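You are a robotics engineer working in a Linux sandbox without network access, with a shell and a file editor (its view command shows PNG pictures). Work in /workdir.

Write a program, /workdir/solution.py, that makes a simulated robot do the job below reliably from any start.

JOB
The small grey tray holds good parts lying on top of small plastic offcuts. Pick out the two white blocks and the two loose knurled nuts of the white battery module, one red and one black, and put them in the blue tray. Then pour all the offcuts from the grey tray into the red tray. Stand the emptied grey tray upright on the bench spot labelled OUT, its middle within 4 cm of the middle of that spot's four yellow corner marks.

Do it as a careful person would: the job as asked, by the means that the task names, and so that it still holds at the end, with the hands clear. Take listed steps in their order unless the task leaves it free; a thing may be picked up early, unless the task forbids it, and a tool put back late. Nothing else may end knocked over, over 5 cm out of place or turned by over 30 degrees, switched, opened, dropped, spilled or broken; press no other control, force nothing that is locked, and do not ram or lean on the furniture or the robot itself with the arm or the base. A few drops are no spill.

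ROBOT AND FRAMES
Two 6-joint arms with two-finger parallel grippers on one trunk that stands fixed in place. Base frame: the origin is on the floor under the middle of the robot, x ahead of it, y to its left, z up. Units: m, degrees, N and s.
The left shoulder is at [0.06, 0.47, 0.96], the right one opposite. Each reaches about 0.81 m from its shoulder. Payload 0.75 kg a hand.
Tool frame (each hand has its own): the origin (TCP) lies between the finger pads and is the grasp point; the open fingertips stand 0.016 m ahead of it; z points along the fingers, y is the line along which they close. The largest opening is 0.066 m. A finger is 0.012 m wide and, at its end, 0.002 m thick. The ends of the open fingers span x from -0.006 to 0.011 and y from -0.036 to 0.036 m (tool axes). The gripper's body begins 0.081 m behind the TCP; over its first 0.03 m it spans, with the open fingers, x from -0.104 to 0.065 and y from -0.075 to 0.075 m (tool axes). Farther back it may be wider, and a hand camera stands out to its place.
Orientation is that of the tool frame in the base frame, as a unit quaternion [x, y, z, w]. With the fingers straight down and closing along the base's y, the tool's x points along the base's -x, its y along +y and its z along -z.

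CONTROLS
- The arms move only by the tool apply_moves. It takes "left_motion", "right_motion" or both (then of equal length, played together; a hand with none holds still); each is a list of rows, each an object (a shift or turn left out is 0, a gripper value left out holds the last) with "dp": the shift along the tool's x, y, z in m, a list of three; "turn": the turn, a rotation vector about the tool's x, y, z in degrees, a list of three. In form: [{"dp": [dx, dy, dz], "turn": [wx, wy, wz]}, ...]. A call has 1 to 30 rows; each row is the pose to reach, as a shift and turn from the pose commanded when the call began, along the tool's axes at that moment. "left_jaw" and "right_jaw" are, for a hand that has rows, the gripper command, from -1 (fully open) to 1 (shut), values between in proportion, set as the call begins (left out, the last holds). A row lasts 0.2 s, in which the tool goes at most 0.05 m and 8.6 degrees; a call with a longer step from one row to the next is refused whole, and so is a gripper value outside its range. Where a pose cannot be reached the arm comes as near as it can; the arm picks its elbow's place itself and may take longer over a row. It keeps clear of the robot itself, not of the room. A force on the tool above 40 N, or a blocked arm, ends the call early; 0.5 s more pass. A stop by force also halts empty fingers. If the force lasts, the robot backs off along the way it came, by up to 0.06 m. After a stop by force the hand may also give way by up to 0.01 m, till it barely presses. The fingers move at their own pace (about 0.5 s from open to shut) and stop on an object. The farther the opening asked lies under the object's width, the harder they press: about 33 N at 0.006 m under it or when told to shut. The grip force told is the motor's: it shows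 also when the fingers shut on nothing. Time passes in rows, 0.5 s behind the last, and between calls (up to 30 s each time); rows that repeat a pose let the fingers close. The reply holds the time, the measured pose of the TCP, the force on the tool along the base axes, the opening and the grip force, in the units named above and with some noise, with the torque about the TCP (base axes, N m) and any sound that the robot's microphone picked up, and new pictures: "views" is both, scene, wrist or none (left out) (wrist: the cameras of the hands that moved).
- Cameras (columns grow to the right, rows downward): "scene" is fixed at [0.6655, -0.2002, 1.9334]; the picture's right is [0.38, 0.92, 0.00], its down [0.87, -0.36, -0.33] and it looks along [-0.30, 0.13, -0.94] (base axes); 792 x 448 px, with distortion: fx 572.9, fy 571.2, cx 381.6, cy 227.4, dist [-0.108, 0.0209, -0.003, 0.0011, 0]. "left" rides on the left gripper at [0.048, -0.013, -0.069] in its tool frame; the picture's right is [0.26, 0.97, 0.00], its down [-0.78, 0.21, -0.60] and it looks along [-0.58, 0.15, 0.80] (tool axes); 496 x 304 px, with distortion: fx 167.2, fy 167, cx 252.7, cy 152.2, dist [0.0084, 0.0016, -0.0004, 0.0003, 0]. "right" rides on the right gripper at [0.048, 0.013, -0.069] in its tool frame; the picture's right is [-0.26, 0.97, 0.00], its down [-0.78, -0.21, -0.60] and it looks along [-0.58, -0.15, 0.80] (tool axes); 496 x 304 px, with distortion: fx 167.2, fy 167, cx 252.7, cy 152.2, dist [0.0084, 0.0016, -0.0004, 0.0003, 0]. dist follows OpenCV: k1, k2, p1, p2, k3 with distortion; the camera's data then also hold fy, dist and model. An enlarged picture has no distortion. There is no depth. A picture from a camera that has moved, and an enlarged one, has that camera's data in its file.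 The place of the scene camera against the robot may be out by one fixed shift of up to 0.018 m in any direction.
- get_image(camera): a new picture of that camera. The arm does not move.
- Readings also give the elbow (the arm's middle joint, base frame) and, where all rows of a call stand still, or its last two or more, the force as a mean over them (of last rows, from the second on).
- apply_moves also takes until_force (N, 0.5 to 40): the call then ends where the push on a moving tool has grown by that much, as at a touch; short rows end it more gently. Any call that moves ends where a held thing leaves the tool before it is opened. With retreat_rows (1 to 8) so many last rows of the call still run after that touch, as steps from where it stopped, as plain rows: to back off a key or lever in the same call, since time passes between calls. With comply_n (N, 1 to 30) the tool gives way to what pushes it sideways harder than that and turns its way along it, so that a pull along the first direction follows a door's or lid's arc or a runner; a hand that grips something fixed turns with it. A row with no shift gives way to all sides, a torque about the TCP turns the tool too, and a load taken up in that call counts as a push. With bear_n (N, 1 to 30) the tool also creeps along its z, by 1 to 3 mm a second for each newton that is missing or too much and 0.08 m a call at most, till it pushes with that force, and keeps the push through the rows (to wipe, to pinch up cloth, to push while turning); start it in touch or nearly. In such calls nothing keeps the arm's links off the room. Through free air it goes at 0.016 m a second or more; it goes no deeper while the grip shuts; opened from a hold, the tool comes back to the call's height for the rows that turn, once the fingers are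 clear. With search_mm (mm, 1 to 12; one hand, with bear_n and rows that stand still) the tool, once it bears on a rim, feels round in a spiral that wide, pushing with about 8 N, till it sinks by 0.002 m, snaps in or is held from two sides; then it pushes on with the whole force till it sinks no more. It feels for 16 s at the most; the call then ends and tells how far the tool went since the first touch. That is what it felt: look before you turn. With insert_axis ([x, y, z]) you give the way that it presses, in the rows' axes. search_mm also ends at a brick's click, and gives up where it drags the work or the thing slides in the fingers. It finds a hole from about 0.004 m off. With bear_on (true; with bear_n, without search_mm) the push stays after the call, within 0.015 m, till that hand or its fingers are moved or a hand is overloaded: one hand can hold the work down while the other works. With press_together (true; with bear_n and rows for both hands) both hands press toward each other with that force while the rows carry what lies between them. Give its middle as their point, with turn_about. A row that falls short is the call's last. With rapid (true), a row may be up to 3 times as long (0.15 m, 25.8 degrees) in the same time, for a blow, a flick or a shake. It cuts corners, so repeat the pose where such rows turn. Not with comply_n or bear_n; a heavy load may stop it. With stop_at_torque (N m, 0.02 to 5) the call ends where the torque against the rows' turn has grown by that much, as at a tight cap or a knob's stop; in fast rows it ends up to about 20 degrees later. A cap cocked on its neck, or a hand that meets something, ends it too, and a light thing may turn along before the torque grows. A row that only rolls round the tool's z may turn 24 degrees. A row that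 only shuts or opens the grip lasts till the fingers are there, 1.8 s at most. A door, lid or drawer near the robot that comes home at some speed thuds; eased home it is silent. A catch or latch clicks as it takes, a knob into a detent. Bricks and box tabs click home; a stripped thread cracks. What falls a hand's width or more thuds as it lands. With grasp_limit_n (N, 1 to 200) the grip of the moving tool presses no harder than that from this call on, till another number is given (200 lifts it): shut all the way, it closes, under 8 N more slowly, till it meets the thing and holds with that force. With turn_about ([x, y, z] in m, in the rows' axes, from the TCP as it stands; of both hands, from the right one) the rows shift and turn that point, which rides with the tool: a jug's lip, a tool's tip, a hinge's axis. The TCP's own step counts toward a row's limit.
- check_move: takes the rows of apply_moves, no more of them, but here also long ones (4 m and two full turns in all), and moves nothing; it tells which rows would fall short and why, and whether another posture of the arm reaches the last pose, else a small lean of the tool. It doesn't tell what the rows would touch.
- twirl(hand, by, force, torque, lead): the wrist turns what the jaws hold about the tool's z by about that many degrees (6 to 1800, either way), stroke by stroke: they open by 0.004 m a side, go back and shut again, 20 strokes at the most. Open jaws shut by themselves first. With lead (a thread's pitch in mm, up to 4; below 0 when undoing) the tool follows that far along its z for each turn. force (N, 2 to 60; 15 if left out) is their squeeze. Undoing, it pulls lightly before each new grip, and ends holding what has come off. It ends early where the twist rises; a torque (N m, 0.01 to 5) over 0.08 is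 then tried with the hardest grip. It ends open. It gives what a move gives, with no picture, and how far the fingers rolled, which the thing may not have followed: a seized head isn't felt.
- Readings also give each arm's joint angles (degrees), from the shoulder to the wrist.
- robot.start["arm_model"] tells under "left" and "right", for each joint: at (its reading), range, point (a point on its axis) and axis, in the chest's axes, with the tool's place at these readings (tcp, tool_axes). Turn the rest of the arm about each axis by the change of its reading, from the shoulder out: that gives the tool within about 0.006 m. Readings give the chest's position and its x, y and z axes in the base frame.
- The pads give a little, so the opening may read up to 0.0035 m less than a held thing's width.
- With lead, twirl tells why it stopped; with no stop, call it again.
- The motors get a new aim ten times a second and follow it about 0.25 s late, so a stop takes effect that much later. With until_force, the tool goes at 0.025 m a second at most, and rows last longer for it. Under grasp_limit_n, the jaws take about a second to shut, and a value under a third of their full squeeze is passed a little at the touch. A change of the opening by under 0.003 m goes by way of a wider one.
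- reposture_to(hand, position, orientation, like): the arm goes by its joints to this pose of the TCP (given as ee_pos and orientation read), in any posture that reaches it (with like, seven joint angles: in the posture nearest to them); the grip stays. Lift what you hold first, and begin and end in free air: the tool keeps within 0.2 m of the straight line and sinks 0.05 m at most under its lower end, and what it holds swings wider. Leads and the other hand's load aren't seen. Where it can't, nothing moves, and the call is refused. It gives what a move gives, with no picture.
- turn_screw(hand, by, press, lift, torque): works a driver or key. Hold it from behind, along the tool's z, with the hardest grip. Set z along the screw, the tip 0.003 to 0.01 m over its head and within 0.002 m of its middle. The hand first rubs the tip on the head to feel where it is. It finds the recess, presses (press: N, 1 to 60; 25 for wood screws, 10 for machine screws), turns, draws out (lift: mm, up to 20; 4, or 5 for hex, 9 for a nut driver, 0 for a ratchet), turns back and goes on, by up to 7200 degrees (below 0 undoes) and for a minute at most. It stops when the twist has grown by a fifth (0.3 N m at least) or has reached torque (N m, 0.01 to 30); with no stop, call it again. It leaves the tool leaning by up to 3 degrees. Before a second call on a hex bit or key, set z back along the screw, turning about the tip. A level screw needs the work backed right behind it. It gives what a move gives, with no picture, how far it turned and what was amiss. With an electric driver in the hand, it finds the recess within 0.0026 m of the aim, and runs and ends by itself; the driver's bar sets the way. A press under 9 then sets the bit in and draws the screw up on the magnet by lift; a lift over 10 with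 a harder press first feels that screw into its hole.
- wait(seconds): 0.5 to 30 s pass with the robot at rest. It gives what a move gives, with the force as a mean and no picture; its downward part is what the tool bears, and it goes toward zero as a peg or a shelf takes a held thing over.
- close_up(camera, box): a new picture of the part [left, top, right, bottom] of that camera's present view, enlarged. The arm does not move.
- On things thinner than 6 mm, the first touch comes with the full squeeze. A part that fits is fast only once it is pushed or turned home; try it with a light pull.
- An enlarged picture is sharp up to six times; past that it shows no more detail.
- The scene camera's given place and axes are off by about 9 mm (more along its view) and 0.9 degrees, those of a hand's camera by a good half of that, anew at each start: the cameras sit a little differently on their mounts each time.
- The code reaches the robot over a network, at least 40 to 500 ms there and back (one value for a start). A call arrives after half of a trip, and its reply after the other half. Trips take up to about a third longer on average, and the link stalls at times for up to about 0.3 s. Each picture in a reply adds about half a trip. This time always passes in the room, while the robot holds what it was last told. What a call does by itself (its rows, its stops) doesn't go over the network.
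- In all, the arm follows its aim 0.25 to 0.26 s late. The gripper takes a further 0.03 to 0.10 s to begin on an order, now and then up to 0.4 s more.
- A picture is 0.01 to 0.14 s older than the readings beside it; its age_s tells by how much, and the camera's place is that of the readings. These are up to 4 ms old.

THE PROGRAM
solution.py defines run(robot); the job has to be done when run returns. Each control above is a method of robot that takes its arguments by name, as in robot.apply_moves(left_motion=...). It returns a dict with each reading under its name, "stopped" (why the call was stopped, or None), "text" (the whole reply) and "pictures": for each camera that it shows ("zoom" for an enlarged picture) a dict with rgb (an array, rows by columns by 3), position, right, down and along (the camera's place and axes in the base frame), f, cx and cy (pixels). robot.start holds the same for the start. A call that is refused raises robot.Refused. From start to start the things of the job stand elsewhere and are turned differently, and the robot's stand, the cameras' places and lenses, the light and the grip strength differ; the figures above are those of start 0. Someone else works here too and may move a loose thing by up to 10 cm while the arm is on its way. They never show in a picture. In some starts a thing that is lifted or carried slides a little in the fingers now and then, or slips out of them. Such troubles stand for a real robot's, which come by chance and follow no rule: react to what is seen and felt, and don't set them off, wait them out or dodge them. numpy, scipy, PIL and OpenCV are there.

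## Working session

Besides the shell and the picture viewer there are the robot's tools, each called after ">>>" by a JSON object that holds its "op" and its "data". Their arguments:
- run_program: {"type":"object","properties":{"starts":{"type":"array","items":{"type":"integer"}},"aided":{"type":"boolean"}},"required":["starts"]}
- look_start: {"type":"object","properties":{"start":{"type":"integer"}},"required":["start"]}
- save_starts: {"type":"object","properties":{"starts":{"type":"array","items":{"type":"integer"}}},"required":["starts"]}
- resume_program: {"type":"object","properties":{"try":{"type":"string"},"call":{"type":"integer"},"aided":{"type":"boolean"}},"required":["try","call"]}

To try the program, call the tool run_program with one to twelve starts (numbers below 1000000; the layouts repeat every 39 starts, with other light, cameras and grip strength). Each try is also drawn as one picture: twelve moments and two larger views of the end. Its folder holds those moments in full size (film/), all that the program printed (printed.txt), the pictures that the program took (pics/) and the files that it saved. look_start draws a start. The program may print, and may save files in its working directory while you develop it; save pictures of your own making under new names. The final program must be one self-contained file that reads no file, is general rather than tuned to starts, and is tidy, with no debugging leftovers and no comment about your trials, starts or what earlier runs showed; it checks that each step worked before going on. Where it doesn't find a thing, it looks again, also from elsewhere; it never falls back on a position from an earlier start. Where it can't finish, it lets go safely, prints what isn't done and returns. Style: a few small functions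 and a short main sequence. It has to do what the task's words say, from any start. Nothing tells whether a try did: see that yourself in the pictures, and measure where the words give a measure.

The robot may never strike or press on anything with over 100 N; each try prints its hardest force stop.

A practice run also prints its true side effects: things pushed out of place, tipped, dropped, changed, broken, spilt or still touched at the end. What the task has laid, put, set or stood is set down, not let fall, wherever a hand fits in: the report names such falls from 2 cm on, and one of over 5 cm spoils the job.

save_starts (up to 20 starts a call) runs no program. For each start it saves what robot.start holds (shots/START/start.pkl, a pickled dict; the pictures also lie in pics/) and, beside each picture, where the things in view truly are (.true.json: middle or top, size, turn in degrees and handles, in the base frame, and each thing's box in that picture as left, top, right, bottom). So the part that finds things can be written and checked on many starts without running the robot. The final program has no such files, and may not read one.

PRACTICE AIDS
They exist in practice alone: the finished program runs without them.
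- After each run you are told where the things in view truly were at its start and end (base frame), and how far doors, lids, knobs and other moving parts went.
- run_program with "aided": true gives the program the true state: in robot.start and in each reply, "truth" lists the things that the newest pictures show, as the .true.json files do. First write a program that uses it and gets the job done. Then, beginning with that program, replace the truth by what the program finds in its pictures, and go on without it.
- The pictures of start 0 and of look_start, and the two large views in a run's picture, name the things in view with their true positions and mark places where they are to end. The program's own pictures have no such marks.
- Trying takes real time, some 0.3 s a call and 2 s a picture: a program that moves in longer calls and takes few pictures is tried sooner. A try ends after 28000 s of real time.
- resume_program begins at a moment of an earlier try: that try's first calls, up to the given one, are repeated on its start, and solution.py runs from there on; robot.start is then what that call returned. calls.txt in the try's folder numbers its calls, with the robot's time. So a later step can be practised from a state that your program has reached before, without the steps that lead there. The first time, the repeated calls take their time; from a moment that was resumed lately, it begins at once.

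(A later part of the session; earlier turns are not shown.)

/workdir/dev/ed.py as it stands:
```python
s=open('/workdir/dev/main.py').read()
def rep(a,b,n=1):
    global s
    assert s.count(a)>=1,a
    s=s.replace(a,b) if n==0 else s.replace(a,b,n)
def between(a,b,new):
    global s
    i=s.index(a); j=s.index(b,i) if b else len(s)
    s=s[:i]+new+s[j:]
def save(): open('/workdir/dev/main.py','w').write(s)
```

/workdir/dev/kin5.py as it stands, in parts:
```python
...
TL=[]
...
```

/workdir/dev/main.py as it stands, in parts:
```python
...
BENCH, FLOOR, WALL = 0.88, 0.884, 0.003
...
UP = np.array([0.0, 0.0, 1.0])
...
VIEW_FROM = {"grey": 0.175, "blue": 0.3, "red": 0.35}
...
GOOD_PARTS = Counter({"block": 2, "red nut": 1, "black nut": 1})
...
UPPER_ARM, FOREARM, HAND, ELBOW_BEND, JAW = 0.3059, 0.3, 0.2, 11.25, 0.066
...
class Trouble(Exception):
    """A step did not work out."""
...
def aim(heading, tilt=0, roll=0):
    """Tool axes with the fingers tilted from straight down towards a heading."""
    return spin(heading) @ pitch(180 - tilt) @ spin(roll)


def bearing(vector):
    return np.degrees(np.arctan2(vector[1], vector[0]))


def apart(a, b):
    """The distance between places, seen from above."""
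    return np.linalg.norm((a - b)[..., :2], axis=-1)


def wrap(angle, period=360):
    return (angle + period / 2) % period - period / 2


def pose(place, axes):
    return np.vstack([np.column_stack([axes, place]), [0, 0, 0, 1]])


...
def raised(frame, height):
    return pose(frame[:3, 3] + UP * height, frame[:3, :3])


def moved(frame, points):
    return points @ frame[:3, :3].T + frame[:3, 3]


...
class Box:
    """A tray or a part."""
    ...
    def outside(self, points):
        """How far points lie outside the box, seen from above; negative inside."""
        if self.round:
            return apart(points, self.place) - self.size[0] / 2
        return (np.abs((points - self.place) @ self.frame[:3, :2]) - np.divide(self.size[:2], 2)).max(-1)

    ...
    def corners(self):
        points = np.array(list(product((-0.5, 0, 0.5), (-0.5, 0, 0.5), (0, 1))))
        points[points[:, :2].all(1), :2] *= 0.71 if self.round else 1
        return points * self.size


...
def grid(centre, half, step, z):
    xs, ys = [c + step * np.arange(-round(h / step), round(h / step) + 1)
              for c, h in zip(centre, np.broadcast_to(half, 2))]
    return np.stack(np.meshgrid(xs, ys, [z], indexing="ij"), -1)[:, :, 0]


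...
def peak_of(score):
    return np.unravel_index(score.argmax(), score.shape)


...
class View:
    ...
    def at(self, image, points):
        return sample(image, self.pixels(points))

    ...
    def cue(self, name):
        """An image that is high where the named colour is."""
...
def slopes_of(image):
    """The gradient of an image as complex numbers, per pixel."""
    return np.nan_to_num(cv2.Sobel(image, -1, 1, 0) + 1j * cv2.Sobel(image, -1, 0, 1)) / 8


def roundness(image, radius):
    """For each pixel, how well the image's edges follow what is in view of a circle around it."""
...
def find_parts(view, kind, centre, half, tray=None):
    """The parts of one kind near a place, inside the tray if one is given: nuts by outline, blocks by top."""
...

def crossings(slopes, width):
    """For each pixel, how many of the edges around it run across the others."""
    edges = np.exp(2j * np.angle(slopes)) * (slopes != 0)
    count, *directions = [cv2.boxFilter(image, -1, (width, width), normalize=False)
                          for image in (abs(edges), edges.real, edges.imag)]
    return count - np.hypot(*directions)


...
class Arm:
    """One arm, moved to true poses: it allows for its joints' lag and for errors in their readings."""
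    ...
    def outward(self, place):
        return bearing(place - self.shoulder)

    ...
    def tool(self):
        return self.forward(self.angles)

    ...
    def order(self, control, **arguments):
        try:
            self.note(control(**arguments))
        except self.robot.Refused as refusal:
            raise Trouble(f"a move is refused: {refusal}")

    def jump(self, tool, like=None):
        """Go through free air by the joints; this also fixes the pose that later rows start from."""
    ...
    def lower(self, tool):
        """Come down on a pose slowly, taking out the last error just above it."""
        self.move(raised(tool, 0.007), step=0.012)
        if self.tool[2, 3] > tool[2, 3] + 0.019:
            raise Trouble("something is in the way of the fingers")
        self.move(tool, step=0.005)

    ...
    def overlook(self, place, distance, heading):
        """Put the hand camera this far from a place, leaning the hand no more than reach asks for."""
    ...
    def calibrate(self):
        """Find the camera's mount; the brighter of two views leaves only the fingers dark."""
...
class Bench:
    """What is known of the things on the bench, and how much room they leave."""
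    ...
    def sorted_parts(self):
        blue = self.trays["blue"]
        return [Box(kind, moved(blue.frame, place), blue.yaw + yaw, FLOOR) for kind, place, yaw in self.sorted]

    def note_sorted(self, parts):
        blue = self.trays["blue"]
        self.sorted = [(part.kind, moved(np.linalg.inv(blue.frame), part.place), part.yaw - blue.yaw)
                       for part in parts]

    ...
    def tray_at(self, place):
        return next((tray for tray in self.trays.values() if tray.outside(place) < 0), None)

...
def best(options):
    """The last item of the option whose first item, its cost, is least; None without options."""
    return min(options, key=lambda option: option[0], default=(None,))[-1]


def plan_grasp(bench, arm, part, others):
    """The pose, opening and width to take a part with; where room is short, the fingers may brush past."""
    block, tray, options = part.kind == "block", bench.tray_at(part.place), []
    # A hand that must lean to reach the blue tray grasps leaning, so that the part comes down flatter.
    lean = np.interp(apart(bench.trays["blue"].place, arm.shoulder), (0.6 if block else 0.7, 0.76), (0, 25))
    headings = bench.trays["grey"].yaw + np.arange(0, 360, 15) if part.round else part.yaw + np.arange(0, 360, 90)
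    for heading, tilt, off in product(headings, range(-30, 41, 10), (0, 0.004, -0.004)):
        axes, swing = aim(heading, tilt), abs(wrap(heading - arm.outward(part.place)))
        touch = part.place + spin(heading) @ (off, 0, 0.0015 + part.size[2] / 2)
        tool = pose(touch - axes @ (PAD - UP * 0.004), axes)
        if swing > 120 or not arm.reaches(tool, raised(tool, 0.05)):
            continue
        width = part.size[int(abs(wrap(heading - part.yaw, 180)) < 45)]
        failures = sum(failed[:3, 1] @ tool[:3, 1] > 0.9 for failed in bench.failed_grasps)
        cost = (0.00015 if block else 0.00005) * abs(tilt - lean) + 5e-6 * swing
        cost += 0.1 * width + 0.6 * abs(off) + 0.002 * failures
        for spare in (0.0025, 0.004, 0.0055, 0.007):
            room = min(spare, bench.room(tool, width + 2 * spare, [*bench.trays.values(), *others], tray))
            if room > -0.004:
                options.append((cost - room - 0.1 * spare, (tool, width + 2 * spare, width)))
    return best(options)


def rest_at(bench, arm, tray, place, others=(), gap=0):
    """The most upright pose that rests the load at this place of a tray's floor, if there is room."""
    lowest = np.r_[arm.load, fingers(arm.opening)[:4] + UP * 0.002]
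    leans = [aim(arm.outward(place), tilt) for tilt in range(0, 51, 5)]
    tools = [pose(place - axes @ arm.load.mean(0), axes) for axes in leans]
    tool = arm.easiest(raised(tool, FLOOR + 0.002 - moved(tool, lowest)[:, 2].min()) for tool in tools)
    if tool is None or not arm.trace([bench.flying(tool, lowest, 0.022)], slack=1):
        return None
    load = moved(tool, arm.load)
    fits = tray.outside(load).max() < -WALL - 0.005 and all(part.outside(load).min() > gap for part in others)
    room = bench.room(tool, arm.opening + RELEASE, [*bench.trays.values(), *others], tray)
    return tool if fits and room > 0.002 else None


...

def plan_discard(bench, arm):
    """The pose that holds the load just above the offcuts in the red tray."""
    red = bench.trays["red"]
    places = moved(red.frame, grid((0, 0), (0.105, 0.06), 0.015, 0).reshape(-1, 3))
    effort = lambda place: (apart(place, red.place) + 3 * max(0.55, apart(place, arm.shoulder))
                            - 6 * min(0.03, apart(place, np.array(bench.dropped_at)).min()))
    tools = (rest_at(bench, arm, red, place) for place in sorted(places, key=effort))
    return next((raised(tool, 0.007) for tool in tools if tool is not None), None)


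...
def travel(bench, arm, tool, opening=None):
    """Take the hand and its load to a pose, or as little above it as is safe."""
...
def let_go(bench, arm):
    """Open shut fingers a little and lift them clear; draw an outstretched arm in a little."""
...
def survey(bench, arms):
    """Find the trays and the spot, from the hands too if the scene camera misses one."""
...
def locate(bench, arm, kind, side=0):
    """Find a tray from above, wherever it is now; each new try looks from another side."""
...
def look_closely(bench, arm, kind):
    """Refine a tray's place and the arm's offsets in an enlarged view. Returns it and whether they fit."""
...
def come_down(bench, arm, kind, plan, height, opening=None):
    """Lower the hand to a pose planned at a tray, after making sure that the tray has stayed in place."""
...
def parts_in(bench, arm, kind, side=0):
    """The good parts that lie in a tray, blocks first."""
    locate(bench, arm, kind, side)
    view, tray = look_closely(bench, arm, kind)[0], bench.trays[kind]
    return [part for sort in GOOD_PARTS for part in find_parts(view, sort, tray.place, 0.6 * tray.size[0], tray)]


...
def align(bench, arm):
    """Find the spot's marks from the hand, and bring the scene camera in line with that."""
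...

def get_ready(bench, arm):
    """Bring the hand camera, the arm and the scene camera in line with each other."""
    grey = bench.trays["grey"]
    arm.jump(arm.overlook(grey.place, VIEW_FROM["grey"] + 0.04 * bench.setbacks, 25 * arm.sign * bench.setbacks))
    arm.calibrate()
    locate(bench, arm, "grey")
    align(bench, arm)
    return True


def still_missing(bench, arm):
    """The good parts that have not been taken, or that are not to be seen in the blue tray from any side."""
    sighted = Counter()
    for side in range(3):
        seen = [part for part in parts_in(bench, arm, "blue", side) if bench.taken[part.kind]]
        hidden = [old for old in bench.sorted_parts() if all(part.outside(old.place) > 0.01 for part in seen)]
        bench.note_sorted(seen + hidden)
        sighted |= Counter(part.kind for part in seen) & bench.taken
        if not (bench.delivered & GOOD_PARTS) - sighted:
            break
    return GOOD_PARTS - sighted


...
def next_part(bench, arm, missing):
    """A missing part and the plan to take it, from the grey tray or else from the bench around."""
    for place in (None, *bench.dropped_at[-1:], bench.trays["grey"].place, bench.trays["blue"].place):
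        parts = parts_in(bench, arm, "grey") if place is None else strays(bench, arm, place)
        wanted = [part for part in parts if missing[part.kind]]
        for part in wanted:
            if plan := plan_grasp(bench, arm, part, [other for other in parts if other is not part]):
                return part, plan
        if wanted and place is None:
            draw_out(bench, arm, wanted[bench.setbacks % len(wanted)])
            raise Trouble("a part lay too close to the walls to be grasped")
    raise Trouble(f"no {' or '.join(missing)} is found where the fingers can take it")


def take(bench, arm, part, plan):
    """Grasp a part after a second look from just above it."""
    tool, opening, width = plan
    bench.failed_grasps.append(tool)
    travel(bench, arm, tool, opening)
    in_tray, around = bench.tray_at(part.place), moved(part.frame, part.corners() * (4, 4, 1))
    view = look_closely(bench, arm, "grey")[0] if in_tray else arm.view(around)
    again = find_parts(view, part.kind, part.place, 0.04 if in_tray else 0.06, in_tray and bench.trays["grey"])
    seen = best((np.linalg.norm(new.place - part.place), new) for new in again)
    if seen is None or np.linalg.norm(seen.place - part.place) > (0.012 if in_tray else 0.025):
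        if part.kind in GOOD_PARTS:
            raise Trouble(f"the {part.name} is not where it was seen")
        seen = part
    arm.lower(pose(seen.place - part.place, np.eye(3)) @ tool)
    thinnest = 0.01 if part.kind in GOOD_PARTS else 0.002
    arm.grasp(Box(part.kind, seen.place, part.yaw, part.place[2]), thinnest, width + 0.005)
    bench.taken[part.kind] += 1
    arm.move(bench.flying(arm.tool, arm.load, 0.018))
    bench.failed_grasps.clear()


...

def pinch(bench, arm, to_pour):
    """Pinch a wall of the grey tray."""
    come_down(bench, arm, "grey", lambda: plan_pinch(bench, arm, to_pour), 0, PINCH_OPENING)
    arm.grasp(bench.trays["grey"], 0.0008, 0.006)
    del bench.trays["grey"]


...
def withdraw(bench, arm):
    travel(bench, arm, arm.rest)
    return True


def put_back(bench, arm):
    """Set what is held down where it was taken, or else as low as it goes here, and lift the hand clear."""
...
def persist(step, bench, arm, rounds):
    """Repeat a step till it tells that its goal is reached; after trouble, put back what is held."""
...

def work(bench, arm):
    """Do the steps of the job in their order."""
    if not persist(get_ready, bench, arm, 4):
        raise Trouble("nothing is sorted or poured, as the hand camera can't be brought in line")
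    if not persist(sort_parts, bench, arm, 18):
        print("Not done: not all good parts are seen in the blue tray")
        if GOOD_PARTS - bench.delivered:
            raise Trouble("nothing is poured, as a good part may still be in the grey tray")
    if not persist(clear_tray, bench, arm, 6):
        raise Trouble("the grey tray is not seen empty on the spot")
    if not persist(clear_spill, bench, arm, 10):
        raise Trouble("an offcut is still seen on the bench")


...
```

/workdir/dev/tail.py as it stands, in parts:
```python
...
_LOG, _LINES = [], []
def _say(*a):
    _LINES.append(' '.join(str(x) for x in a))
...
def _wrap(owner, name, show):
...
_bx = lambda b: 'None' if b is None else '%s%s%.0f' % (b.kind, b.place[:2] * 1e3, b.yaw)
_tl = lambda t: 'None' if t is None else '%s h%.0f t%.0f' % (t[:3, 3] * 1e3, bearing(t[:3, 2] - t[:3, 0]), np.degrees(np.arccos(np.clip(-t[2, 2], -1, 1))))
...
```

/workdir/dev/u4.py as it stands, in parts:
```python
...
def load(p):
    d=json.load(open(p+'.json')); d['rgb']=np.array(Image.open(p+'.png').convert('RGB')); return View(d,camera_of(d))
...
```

View /workdir/dev/a.png

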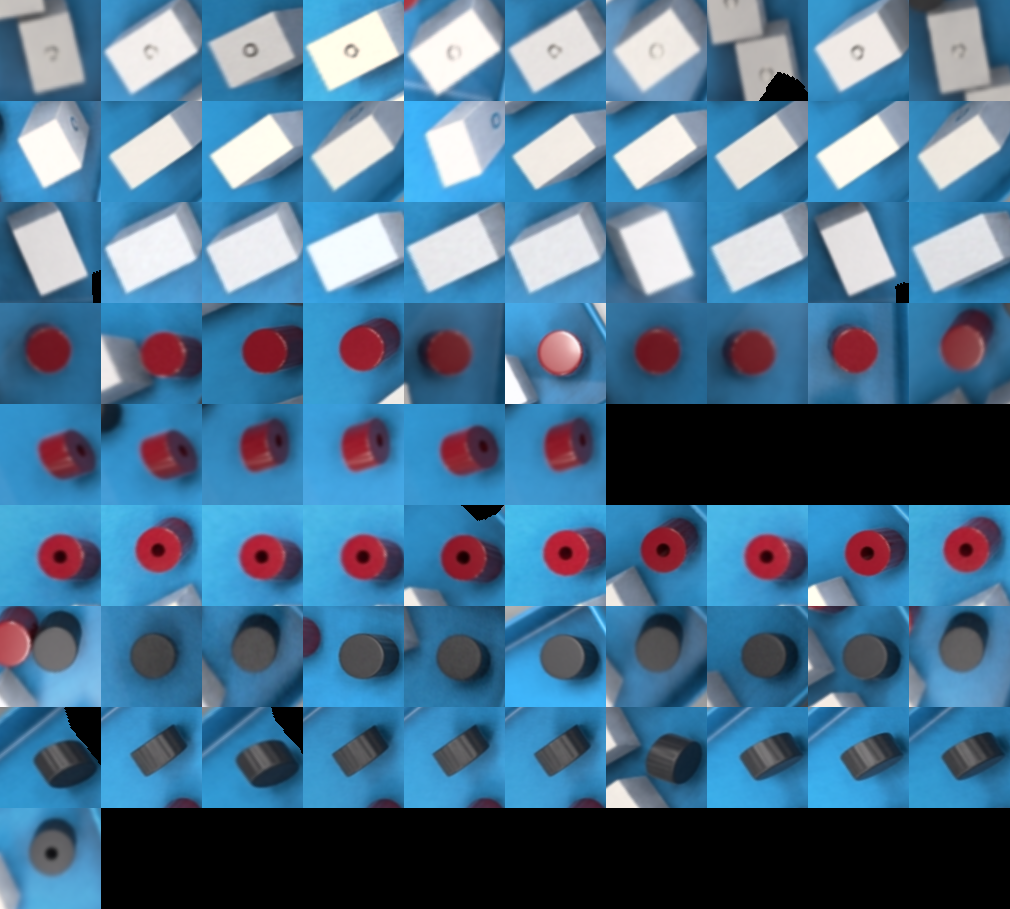

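```bash
cd /workdir/dev; python - <<'E'
from ed import *
rep('''def crossings(slopes, width):''','''def is_upright(view, part):
    """Whether a part shows its top: a block its ring mark, a nut its plain round face."""
    places = grid(part.place, 0.025, 0.0005, part.top)
    dark, off_centre = view.at(view.cue("dark"), places), apart(places, part.place) > 0.008
    if not part.round:
        return (roundness(dark, 6) - off_centre).max() > 0.23
    i, j = peak_of(roundness(view.at(view.log[..., 2], places), 22) - 2 * off_centre)
    return abs(slopes_of(dark))[i - 10:i + 11, j - 10:j + 11].mean() < 0.02


def crossings(slopes, width):''')
rep('''def plan_grasp(bench, arm, part, others):''','''def plan_grasp(bench, arm, part, others, ways=None):''')
rep('''    for heading, tilt, off in product(headings, range(-30, 41, 10), (0, 0.004, -0.004)):''',
'''    for (heading, tilt), off in product(ways or product(headings, range(-30, 41, 10)), (0, 0.004, -0.004)):''')
rep('''def rest_at(bench, arm, tray, place, others=(), gap=0):''','''def rest_at(bench, arm, tray, place, others=(), gap=0, leans=None):''')
rep('''    leans = [aim(arm.outward(place), tilt) for tilt in range(0, 51, 5)]
    tools''','''    leans = leans or [aim(arm.outward(place), tilt) for tilt in range(0, 51, 5)]
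    tools''')
rep('''def plan_discard(bench, arm):''','''def plan_lean_back(bench, arm, part, heading):
    """The plan to grasp a part by the ends of its long side, the fingers tilted away from this heading."""
    others = bench.sorted_parts()
    headings = sorted((part.yaw + 90, part.yaw - 90), key=lambda one: abs(wrap(one - heading)))
    plans = (plan_grasp(bench, arm, part, others, [way]) for way in product(headings, (-30, -20, -10, 0)))
    return next(filter(None, plans), None) or plan_grasp(bench, arm, part, others)


def plan_lean_over(bench, arm, heading):
    """The pose that sets the load on a roomy patch of the blue tray, the fingers tilted towards this heading."""
    blue, others = bench.trays["blue"], bench.sorted_parts()
    room = lambda place: min([0.045, -blue.outside(place), *(part.outside(place) for part in others)])
    places = moved(blue.frame, grid((0, 0), (0.08, 0.045), 0.015, 0).reshape(-1, 3))
    tools = (rest_at(bench, arm, blue, place, others, 0.005, [aim(heading, 48)])
             for place in sorted(places, key=lambda place: apart(place, arm.shoulder) - 10 * room(place)))
    return next((tool for tool in tools if tool is not None), None)


def plan_discard(bench, arm):''')
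rep('''    """The good parts that lie in a tray, blocks first."""
    locate(bench, arm, kind, side)
    view, tray = look_closely(bench, arm, kind)[0], bench.trays[kind]
    return [part for sort in GOOD_PARTS for part in find_parts(view, sort, tray.place, 0.6 * tray.size[0], tray)]
''','''    """The good parts that lie in a tray, blocks first, and the view that shows them."""
    locate(bench, arm, kind, side)
    view, tray = look_closely(bench, arm, kind)[0], bench.trays[kind]
    half = 0.6 * tray.size[0]
    return [part for sort in GOOD_PARTS for part in find_parts(view, sort, tray.place, half, tray)], view


def tipped_parts(bench, arm):
    """The parts in the blue tray that are seen from three sides without showing their top."""
    tipped = []
    for side in range(3):
        parts, view = parts_in(bench, arm, "blue", side)
        suspects = [part for part in parts if not side or any(old.outside(part.place) < 0.008 for old in tipped)]
        if not (tipped := [part for part in suspects if not is_upright(view, part)]):
            break
        bench.note_sorted(parts)
    return tipped


def look_again(bench, arm, part):
    """A part as it is seen from where the hand is now."""
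    tray = bench.tray_at(part.place)
    if tray:
        view, tray = look_closely(bench, arm, tray.kind)[0], bench.trays[tray.kind]
    else:
        view = arm.view(moved(part.frame, part.corners() * (4, 4, 1)))
    half, limit = (0.04, 0.012) if tray is bench.trays["grey"] else (0.06, 0.025)
    gaps = [(apart(new.place, part.place), new) for new in find_parts(view, part.kind, part.place, half, tray)]
    seen = best(gap for gap in gaps if gap[0] < limit)
    if seen is None and part.kind in GOOD_PARTS:
        raise Trouble(f"the {part.name} is not where it was seen")
    return seen or part
''')
rep('''parts_in(bench, arm, "blue", side) if bench.taken''','''parts_in(bench, arm, "blue", side)[0] if bench.taken''')
rep('''parts = parts_in(bench, arm, "grey") if place''','''parts = parts_in(bench, arm, "grey")[0] if place''')
between('''    in_tray, around = bench.tray_at(part.place)''','''    arm.lower(pose(seen.place - part.place''','''    seen = look_again(bench, arm, part)
''')
between('''def get_ready(bench, arm):''','''def still_missing''','''def calibrate_above(bench, arm, kind):
    """Bring the hand camera and the arm in line with each other."""
    distance, heading = VIEW_FROM[kind] + 0.04 * bench.setbacks, 25 * arm.sign * bench.setbacks
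    arm.jump(arm.overlook(bench.trays[kind].place, distance, heading))
    arm.calibrate()
    locate(bench, arm, kind)


def get_ready(bench, arm):
    calibrate_above(bench, arm, "grey")
    align(bench, arm)
    return True


''')
rep('''def pinch(bench, arm, to_pour):''','''def tumble(bench, arm):
    """Turn a tipped part in the blue tray over by a quarter, always the same way, or tell that none is seen."""
    if arm.mount is None:
        calibrate_above(bench, arm, "blue")
    tipped = tipped_parts(bench, arm)
    if tipped:
        heading = arm.outward(bench.trays["blue"].place) - 60 * arm.sign
        travel(bench, arm, pose(tipped[0].place + UP * 0.08, aim(heading, -20)), JAW)
        part = look_again(bench, arm, tipped[0])
        bench.note_sorted([other for other in bench.sorted_parts() if other.outside(tipped[0].place) > 0])
        if not (plan := plan_lean_back(bench, arm, part, heading)):
            raise Trouble(f"the tipped {part.name} lies where the fingers can't take it")
        take(bench, arm, part, plan)
        come_down(bench, arm, "blue", lambda: plan_lean_over(bench, arm, heading), 0.03)
        let_go(bench, arm)
    return not tipped


def pinch(bench, arm, to_pour):''')
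between('''def work(bench, arm):''',None,'''def turn_upright(bench, arm, arms):
    """If a part lies tipped in the blue tray, let the arm nearest to it set that right."""
    if persist(lambda *_: not tipped_parts(bench, arm), bench, arm, 1):
        return
    helper = min(arms, key=lambda one: apart(one.shoulder, bench.trays["blue"].place))
    if not (persist(withdraw, bench, arm, 3) and persist(tumble, bench, helper, 9)):
        print("Not done: a part is not seen upright in the blue tray")
    if not (persist(withdraw, bench, helper, 3) and persist(sort_parts, bench, arm, 6)):
        print("Not done: not all good parts are seen in the blue tray")


def work(bench, arm, arms):
    """Do the steps of the job in their order."""
    if not persist(get_ready, bench, arm, 4):
        raise Trouble("nothing is sorted or poured, as the hand camera can't be brought in line")
    if not persist(sort_parts, bench, arm, 18):
        print("Not done: not all good parts are seen in the blue tray")
        if GOOD_PARTS - bench.delivered:
            raise Trouble("nothing is poured, as a good part may still be in the grey tray")
    turn_upright(bench, arm, arms)
    if not persist(clear_tray, bench, arm, 6):
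        raise Trouble("the grey tray is not seen empty on the spot")
    if not persist(clear_spill, bench, arm, 10):
        raise Trouble("an offcut is still seen on the bench")


def run(robot):
    bench, arms, arm = Bench(robot), [Arm(robot, side) for side in ("left", "right")], None
    try:
        survey(bench, arms)
        arm = arms[int(bench.trays["grey"].place[1] < 0)]
        work(bench, arm, arms)
    except Trouble as trouble:
        print("Not done:", trouble)
    if arm and not persist(withdraw, bench, arm, 3):
        print("Not done: the arm is not back at rest")
''')
save()
E
awk 'length>115' main.py; wc -l main.py; cat kin5.py
```

```text
1404 main.py
"""Whole runs on an ideal arm with true perception: kin.py moved? seeds layouts..."""
import sys,pickle,time; sys.path.insert(0,'/workdir/dev')
import main; from main import *
np.set_printoptions(precision=0,suppress=True,linewidth=200)
S=pickle.load(open('/workdir/dev/t14.pkl','rb')); TR=pickle.load(open('/workdir/dev/layouts.pkl','rb'))
main.LAG[:]=0; W={}; ARMS=[]
class Dummy:
    def hide(s,*a): pass
class Rb:
    class Refused(Exception): pass
    def __init__(s,i): s.start=pickle.load(open(f'/workdir/shots/{i}/start.pkl','rb')); s.r=dict(s.start,stopped=None,text=''); s.arms={h:Arm(s,h) for h in('left','right')}; s.q={h:a.joints for h,a in s.arms.items()}; s.rows=0
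    def put(s,h,T,like):
        a=s.arms[h]; s.q[h]=q=a.inverse(T,like); s.r=dict(s.r); s.r.update({h+'_ee_pos':T[:3,3],h+'_orientation':Rotation.from_matrix(T[:3,:3]).as_quat(),h+'_joint angles':np.insert(q*a.mirror,2,0)}); return s.r
    def reposture_to(s,hand,position,orientation,like): return s.put(hand,pose(position,Rotation.from_quat(orientation).as_matrix()),np.delete(like,2)*s.arms[hand].mirror)
    def apply_moves(s,**k):
        h='left' if 'left_motion' in k else 'right'; T0=s.arms[h].forward(s.q[h])
        for row in k[h+'_motion']: s.put(h,T0@pose(row['dp'],turn(row['turn'],1)),s.q[h]); s.rows+=1
        if h+'_jaw' in k:
            w=(1-k[h+'_jaw'])/2*JAW; s.r[h+'_grip_force']=33*(w==0)
            if w==0:
                p=min(W['parts'],key=lambda p:apart(p.place,T0[:3,3])); w=.002
                if T0[2,3]<.9145 and apart(p.place,T0[:3,3])<.012: w=p.size[1]; W['parts'].remove(p)
            s.r[h+'_width']=w
        return s.r
def survey(b,arms):
    ARMS[:]=arms
    for a in arms: a.jump(a.rest)
    b.trays=dict(W['trays']); b.spot=W['spot']; b.clutter=W['clutter']
def calibrate(a): a.mount=np.eye(4)
TL=[]
def note_left(b,t,nl=Bench.note_left):
    a=[x for x in ARMS if x.held][0]; fr=a.tool@a.hold; tl=lambda T:np.degrees(np.arccos(np.clip(T[2,2],-1,1)))
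    if t.kind!="grey": TL.append("%s %2.0f(%2.0f)"%(t.kind[:3],tl(fr),180-tl(a.tool)))
    nl(b,t)
    if t.kind=='grey': W['trays']['grey']=t
    else: W['parts'].append(Box(t.kind,t.place+rng.normal(0,.003,3),t.yaw,FLOOR))
noisy=lambda t:Box(t.kind,t.place+rng.normal(0,.001,3),t.yaw+rng.normal(0,1),t.place[2])
main.survey=survey; Arm.calibrate=calibrate; Arm.view=lambda a,p=None:Dummy(); Bench.view=lambda a,p=None:Dummy(); Bench.note_left=note_left
main.find_tray=lambda v,k,*a,**kw:noisy(W['trays'][k]); Arm.fit_tray=lambda a,v,t,*r:noisy(W['trays'][t.kind]); main.find_spot=lambda *a:W['spot']; main.is_littered=lambda *a:False; Bench.look_for_spill=lambda b:[]
main.find_parts=lambda v,k,c,h,t=None:[noisy(p) for p in W['parts'] if p.kind==k and t is not None and t.outside(p.place)<0]
def clear(a,b): return min(a.outside(moved(b.frame,grid((0,0),np.divide(b.size[:2],2),.005,0).reshape(-1,3))).min(),1)
for seed in range(*map(int,sys.argv[2].split(':'))):
  for i in map(int,sys.argv[3:]) if sys.argv[3:] else range(39):
    rng=np.random.default_rng([seed,i]); tr,spot,cl=S[i]; T=TR[i]
    W.update(trays={k:Box(k,T[n][:2],tr[k].yaw if k!='grey' else 90) for k,n in(('grey','scrap tray'),('blue','busbar tray'),('red','reject tray'))},spot=np.r_[T['outfeed spot'][:2],BENCH],clutter=cl.astype('f4')); note=''
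    if sys.argv[1]!='none':
        k=sys.argv[1]; b=Bench(None); b.clutter=W['clutter']
        for _ in range(200):
            a=rng.uniform(0,360); d=rng.uniform(.04,.1)*spin(a)[:,0]; o=W['trays'][k]; n=Box(k,o.place+d,o.yaw+rng.uniform(-20,20))
            if all(clear(n,t)>.01 for t in [*W['trays'].values(),Box('grey',W['spot'],90)] if t.kind!=k or t.place[0]==W['spot'][0]) and b.to_clutter(moved(n.frame,n.corners())).min()>.01 and n.place[0]>.3: W['trays'][k]=n; note='%s %s %.0f'%(k,d[:2]*1e3,n.yaw); break
    g=W['trays']['grey']; W['parts']=[Box(k,moved(g.frame,np.array([y,-x,0])),g.yaw,z) for k,x,y,z in(('block',0,-.034,.889),('block',0,.035,.889),('red nut',.016,-.002,.887),('black nut',-.016,-.001,.887))]
    out=[]; main.print=lambda *a:out.append(' '.join(map(str,a))[:70]); r=Rb(i); t0=time.time(); main.run(r)
    print(seed,i,note,'L' if g.place[1]>0 else 'R',*TL,dict(Counter(out)) or '',flush=True); TL.clear()
```

```bash
cd /workdir/dev; python - <<'E'
s=open('kin5.py').read()
s=s.replace("def clear(a,b)",'''NEED=[0,None]
def tipped_one():
    P=[p for p in W['parts'] if W['trays']['blue'].outside(p.place)<0]
    if NEED[1] is None and len(P)==4:
        i=rng.integers(4); p=P[i]; W['parts'].remove(p); NEED[:]=[3,Box(p.kind,p.place,rng.uniform(0,360),FLOOR)]; W['parts'].append(NEED[1]); TL.clear()
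    return NEED[1]
def is_up(v,part):
    t=tipped_one(); return not(t and NEED[0]>0 and apart(t.place,part.place)<0.01)
main.is_upright=is_up
_nl=Bench.note_left
def nl2(b,t):
    _nl(b,t)
    if NEED[1] is not None and t.kind!='grey':
        a=[x for x in ARMS if x.held][0]; p=W['parts'].pop(); p=Box(p.kind,p.place,bearing(a.tool[:3,1]),FLOOR); W['parts'].append(p); NEED[:]=[NEED[0]-1,p]
Bench.note_left=nl2
def clear(a,b)''')
s=s.replace("    out=[];","    NEED[:]=[0,None]; main.clear_tray=lambda *a:True; out=[];")
s=s.replace("w=p.size[1]; W","w=p.size[1]; W").replace("T0[2,3]<.9145 and apart(p.place,T0[:3,3])<.012","T0[2,3]<.9145 and apart(p.place,T0[:3,3])<.018")
open('kin6.py','w').write(s)
E
(python kin6.py none 0:1 $(seq 0 19) > k1.txt 2>&1 & python kin6.py none 0:1 $(seq 20 38) > k2.txt 2>&1; wait); cat k1.txt k2.txt | cut -c1-220
```

```text
0 0  L {'Setback: there is no way for the hand to its goal': 9, 'Not done: a part is not seen upright in the blue tray': 1}
0 1  L bla 78(48) bla 78(48) bla 78(48) 
0 2  L red 78(48) red 78(48) red 78(48) 
0 3  R blo 68(48) blo 78(48) blo 78(48) 
0 4  L {'Setback: there is no way for the hand to its goal': 9, 'Not done: a part is not seen upright in the blue tray': 1}
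0 5  L {'Setback: there is no way for the hand to its goal': 9, 'Not done: a part is not seen upright in the blue tray': 1}
0 6  L bla 78(48) bla 78(48) bla 78(48) 
0 7  R blo 78(48) blo 78(48) blo 78(48) 
0 8  L bla 68(48) bla 78(48) bla 78(48) 
0 9  L bla 68(48) bla 78(48) bla 78(48) 
0 10  L {'Setback: there is no way for the hand to its goal': 9, 'Not done: a part is not seen upright in the blue tray': 1}
0 11  L red 58(48) red 78(48) red 78(48) 
0 12  L bla 58(48) bla 78(48) bla 78(48) 
0 13  L blo 78(48) blo 78(48) blo 78(48) 
0 14  L blo 68(48) blo 78(48) blo 78(48) 
0 15  L red 78(48) red 78(48) red 78(48) 
0 16  L blo 68(48) blo 78(48) blo 78(48) 
0 17  R blo 78(48) blo 78(48) blo 78(48) 
0 18  L bla 58(48) bla 78(48) bla 78(48) 
0 19  L red 78(48) red 78(48) red 78(48) 
0 20  L bla 78(48) bla 78(48) bla 78(48) 
0 21  L red 78(48) red 78(48) red 78(48) 
0 22  L blo 78(48) blo 78(48) blo 78(48) 
0 23  L {'Setback: there is no way for the hand to its goal': 9, 'Not done: a part is not seen upright in the blue tray': 1}
0 24  L blo 78(48) blo 78(48) blo 78(48) 
0 25  L bla 78(48) bla 78(48) bla 78(48) 
0 26  L blo 78(48) blo 78(48) blo 78(48) 
0 27  L blo 78(48) blo 78(48) blo 78(48) 
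0 28  R blo 68(48) blo 78(48) blo 78(48) 
0 29  L {'Setback: there is no way for the hand to its goal': 9, 'Not done: a part is not seen upright in the blue tray': 1}
0 30  L blo 78(48) blo 78(48) blo 78(48) 
0 31  L red 78(48) red 78(48) red 78(48) 
0 32  L blo 78(48) blo 78(48) blo 78(48) 
0 33  L bla 78(48) bla 78(48) bla 78(48) 
0 34  L {'Setback: there is no way for the hand to its goal': 9, 'Not done: a part is not seen upright in the blue tray': 1}
0 35  L red 68(48) red 78(48) red 78(48) 
0 36  L {'Setback: there is no way for the hand to its goal': 9, 'Not done: a part is not seen upright in the blue tray': 1}
0 37  R blo 78(48) blo 78(48) blo 78(48) 
0 38  R bla 78(48) bla 78(48) bla 78(48) 
```

```bash
cd /workdir/dev; python - <<'E'
from ed import *
between('def plan_lean_back','def plan_lean_over','''def plan_lean_back(bench, arm, part, heading):
    """The plan to grasp a part by the ends of its long side, the fingers tilted away from this heading."""
    headings = sorted((part.yaw + 90, part.yaw - 90), key=lambda one: abs(wrap(one - heading)))
    for way in (*product(headings, (-30, -20, -10, 0)), None):
        if plan := plan_grasp(bench, arm, part, bench.sorted_parts(), way and [way]):
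            return plan
    raise Trouble(f"the tipped {part.name} lies where the fingers can't take it")


''')
between('''    tipped = tipped_parts(bench, arm)
    if tipped:''','def pinch(','''    for part in tipped_parts(bench, arm)[:1]:
        heading = arm.outward(bench.trays["blue"].place) - 60 * arm.sign
        bench.note_sorted([other for other in bench.sorted_parts() if other.outside(part.place) > 0])
        travel(bench, arm, raised(plan_lean_back(bench, arm, part, heading)[0], 0.05), JAW)
        part = look_again(bench, arm, part)
        take(bench, arm, part, plan_lean_back(bench, arm, part, heading))
        come_down(bench, arm, "blue", lambda: plan_lean_over(bench, arm, heading), 0.03)
        let_go(bench, arm)
        return False
    return True


''')
rep('''    for part in tipped_parts(bench, arm)[:1]:
        heading = arm.outward(bench.trays["blue"].place) - 60 * arm.sign
        bench.note_sorted([other for other in bench.sorted_parts() if other.outside(part.place) > 0])
        travel(bench, arm, raised(plan_lean_back(bench, arm, part, heading)[0], 0.05), JAW)
        part = look_again(bench, arm, part)
        take(bench, arm, part, plan_lean_back(bench, arm, part, heading))
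        come_down(bench, arm, "blue", lambda: plan_lean_over(bench, arm, heading), 0.03)
        let_go(bench, arm)
        return False
    return True
''','''    if tipped := tipped_parts(bench, arm):
        part, heading = tipped[0], arm.outward(bench.trays["blue"].place) - 60 * arm.sign
        bench.note_sorted([other for other in bench.sorted_parts() if other.outside(part.place) > 0])
        travel(bench, arm, raised(plan_lean_back(bench, arm, part, heading)[0], 0.05), JAW)
        part = look_again(bench, arm, part)
        take(bench, arm, part, plan_lean_back(bench, arm, part, heading))
        come_down(bench, arm, "blue", lambda: plan_lean_over(bench, arm, heading), 0.03)
        let_go(bench, arm)
    return not tipped
''')
save()
E
(python kin6.py none 0:2 $(seq 0 19) > k1.txt 2>&1 & python kin6.py none 0:2 $(seq 20 38) > k2.txt 2>&1; wait); cat k1.txt k2.txt | grep -v "78(48) ... 78(48) ... 78(48) $" | cut -c1-220; cat k1.txt k2.txt | wc -l
```

```text
0 0  L blo 28(48) blo 78(48) blo 78(48) 
0 3  R blo 68(48) blo 78(48) blo 78(48) 
0 4  L bla  8(48) bla 68(48) bla 58(48) 
0 5  L blo 38(48) blo 78(48) blo 78(48) 
0 8  L bla 68(48) bla 78(48) bla 78(48) 
0 9  L bla 68(48) bla 78(48) bla 78(48) 
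0 11  L red 58(48) red 78(48) red 78(48) 
0 12  L bla 58(48) bla 78(48) bla 78(48) 
0 14  L blo 68(48) blo 78(48) blo 78(48) 
0 16  L blo 68(48) blo 78(48) blo 78(48) 
0 18  L bla 58(48) bla 78(48) bla 78(48) 
1 0  L blo 28(48) blo 78(48) blo 78(48) 
1 4  L red 78(48) red 68(48) red 58(48) 
1 6  L blo 68(48) blo 78(48) blo 78(48) 
1 8  L bla 68(48) bla 78(48) bla 78(48) 
1 16  L blo 68(48) blo 78(48) blo 78(48) 
1 18  L blo 68(48) blo 78(48) blo 78(48) 
0 23  L blo 48(48) blo 58(48) blo 58(48) 
0 28  R blo 68(48) blo 78(48) blo 78(48) 
0 29  L blo 18(48) blo 58(48) blo 58(48) 
0 34  L blo 58(48) blo 78(48) blo 78(48) 
0 35  L red 68(48) red 78(48) red 78(48) 
0 36  L blo 38(48) blo 78(48) blo 78(48) 
1 20  L blo 68(48) blo 78(48) blo 78(48) 
1 23  L blo 58(48) blo 58(48) blo 58(48) 
1 26  L red 68(48) red 78(48) red 78(48) 
1 29  L bla 78(48) bla 68(48) bla 68(48) {'Setback: there is no way for the hand to its goal': 1}
1 34  L blo 58(48) blo 78(48) blo 78(48) 
1 35  L red 68(48) red 78(48) red 78(48) 
1 36  L bla 48(48) bla 78(48) bla 78(48) 
78
```

```bash
cd /workdir/dev; sed -i 's/- 60 \* arm.sign/- 80 * arm.sign/' main.py; (python kin6.py none 0:2 $(seq 0 19) > k1.txt 2>&1 & python kin6.py none 0:2 $(seq 20 38) > k2.txt 2>&1; wait); cat k1.txt k2.txt | grep -v "(48) ... 78(48) ... 78(48) $" | cut -c1-220; cat k1.txt k2.txt | wc -l
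cat > x6.py <<'E'


# ---- test: knock one sorted part over by 1 or 2 quarters at a random yaw, then let the program right it
_tu = turn_upright
_wrap(G, 'is_upright', lambda r, v, p: None if r else 'TIPPED ' + _bx(p))
_wrap(G, 'plan_lean_over', lambda r, *a: _tl(r))
def turn_upright(bench, arm, arms):
    g = np.random.default_rng(int(bench.robot.start['pictures']['scene']['rgb'].sum()) + SEED)
    helper, kind, n, end = arms[1], list(GOOD_PARTS)[g.choice(3, p=(0.5, 0.25, 0.25))], g.integers(1, 3), g.random() < 0.3
    withdraw(bench, arm)
    if helper.mount is None: calibrate_above(bench, helper, 'blue')
    last, H = None, helper.outward(bench.trays['blue'].place) + 80
    for k in range(n):
        parts = parts_in(bench, helper, 'blue')[0]; bench.note_sorted(parts)
        cands = [p for p in parts if p.kind == kind]
        part = cands[g.integers(len(cands))] if last is None else min(cands, key=lambda p: apart(p.place, last))
        bench.note_sorted([o for o in parts if o is not part])
        if k == 0 and (end or part.round): part = Box(part.kind, part.place, H + 90 if part.round else part.yaw + 90, FLOOR)
        try:
            take(bench, helper, part, plan_lean_back(bench, helper, part, H))
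            h = H if k < n - 1 else H - g.uniform(0, 150)
            come_down(bench, helper, 'blue', lambda: plan_lean_over(bench, helper, h) or plan_lean_over(bench, helper, H), 0.03)
            last = moved(helper.tool, helper.load.mean(0))
            let_go(bench, helper)
        except Trouble as e:
            print('setup', e); put_back(bench, helper)
    withdraw(bench, helper)
    if helper is not arm: helper.mount = None; helper.offsets = np.zeros(6)
    print('knocked', kind, n, 'end' * bool(end), 'call', len(_LOG)); _say('KNOCKED')
    _tu(bench, arm, arms)
    print('tumbles', sum('plan_lean_over' in l for l in _LINES[_LINES.index('KNOCKED'):]))
    raise Trouble('test ends')
E
cd ..; (cat dev/main.py dev/tail.py; echo "SEED=1"; cat dev/x6.py) > solution.py
```

```text
1 29  L bla 78(48) bla 78(48) bla 78(48) {'Setback: there is no way for the hand to its goal': 1}
78
```

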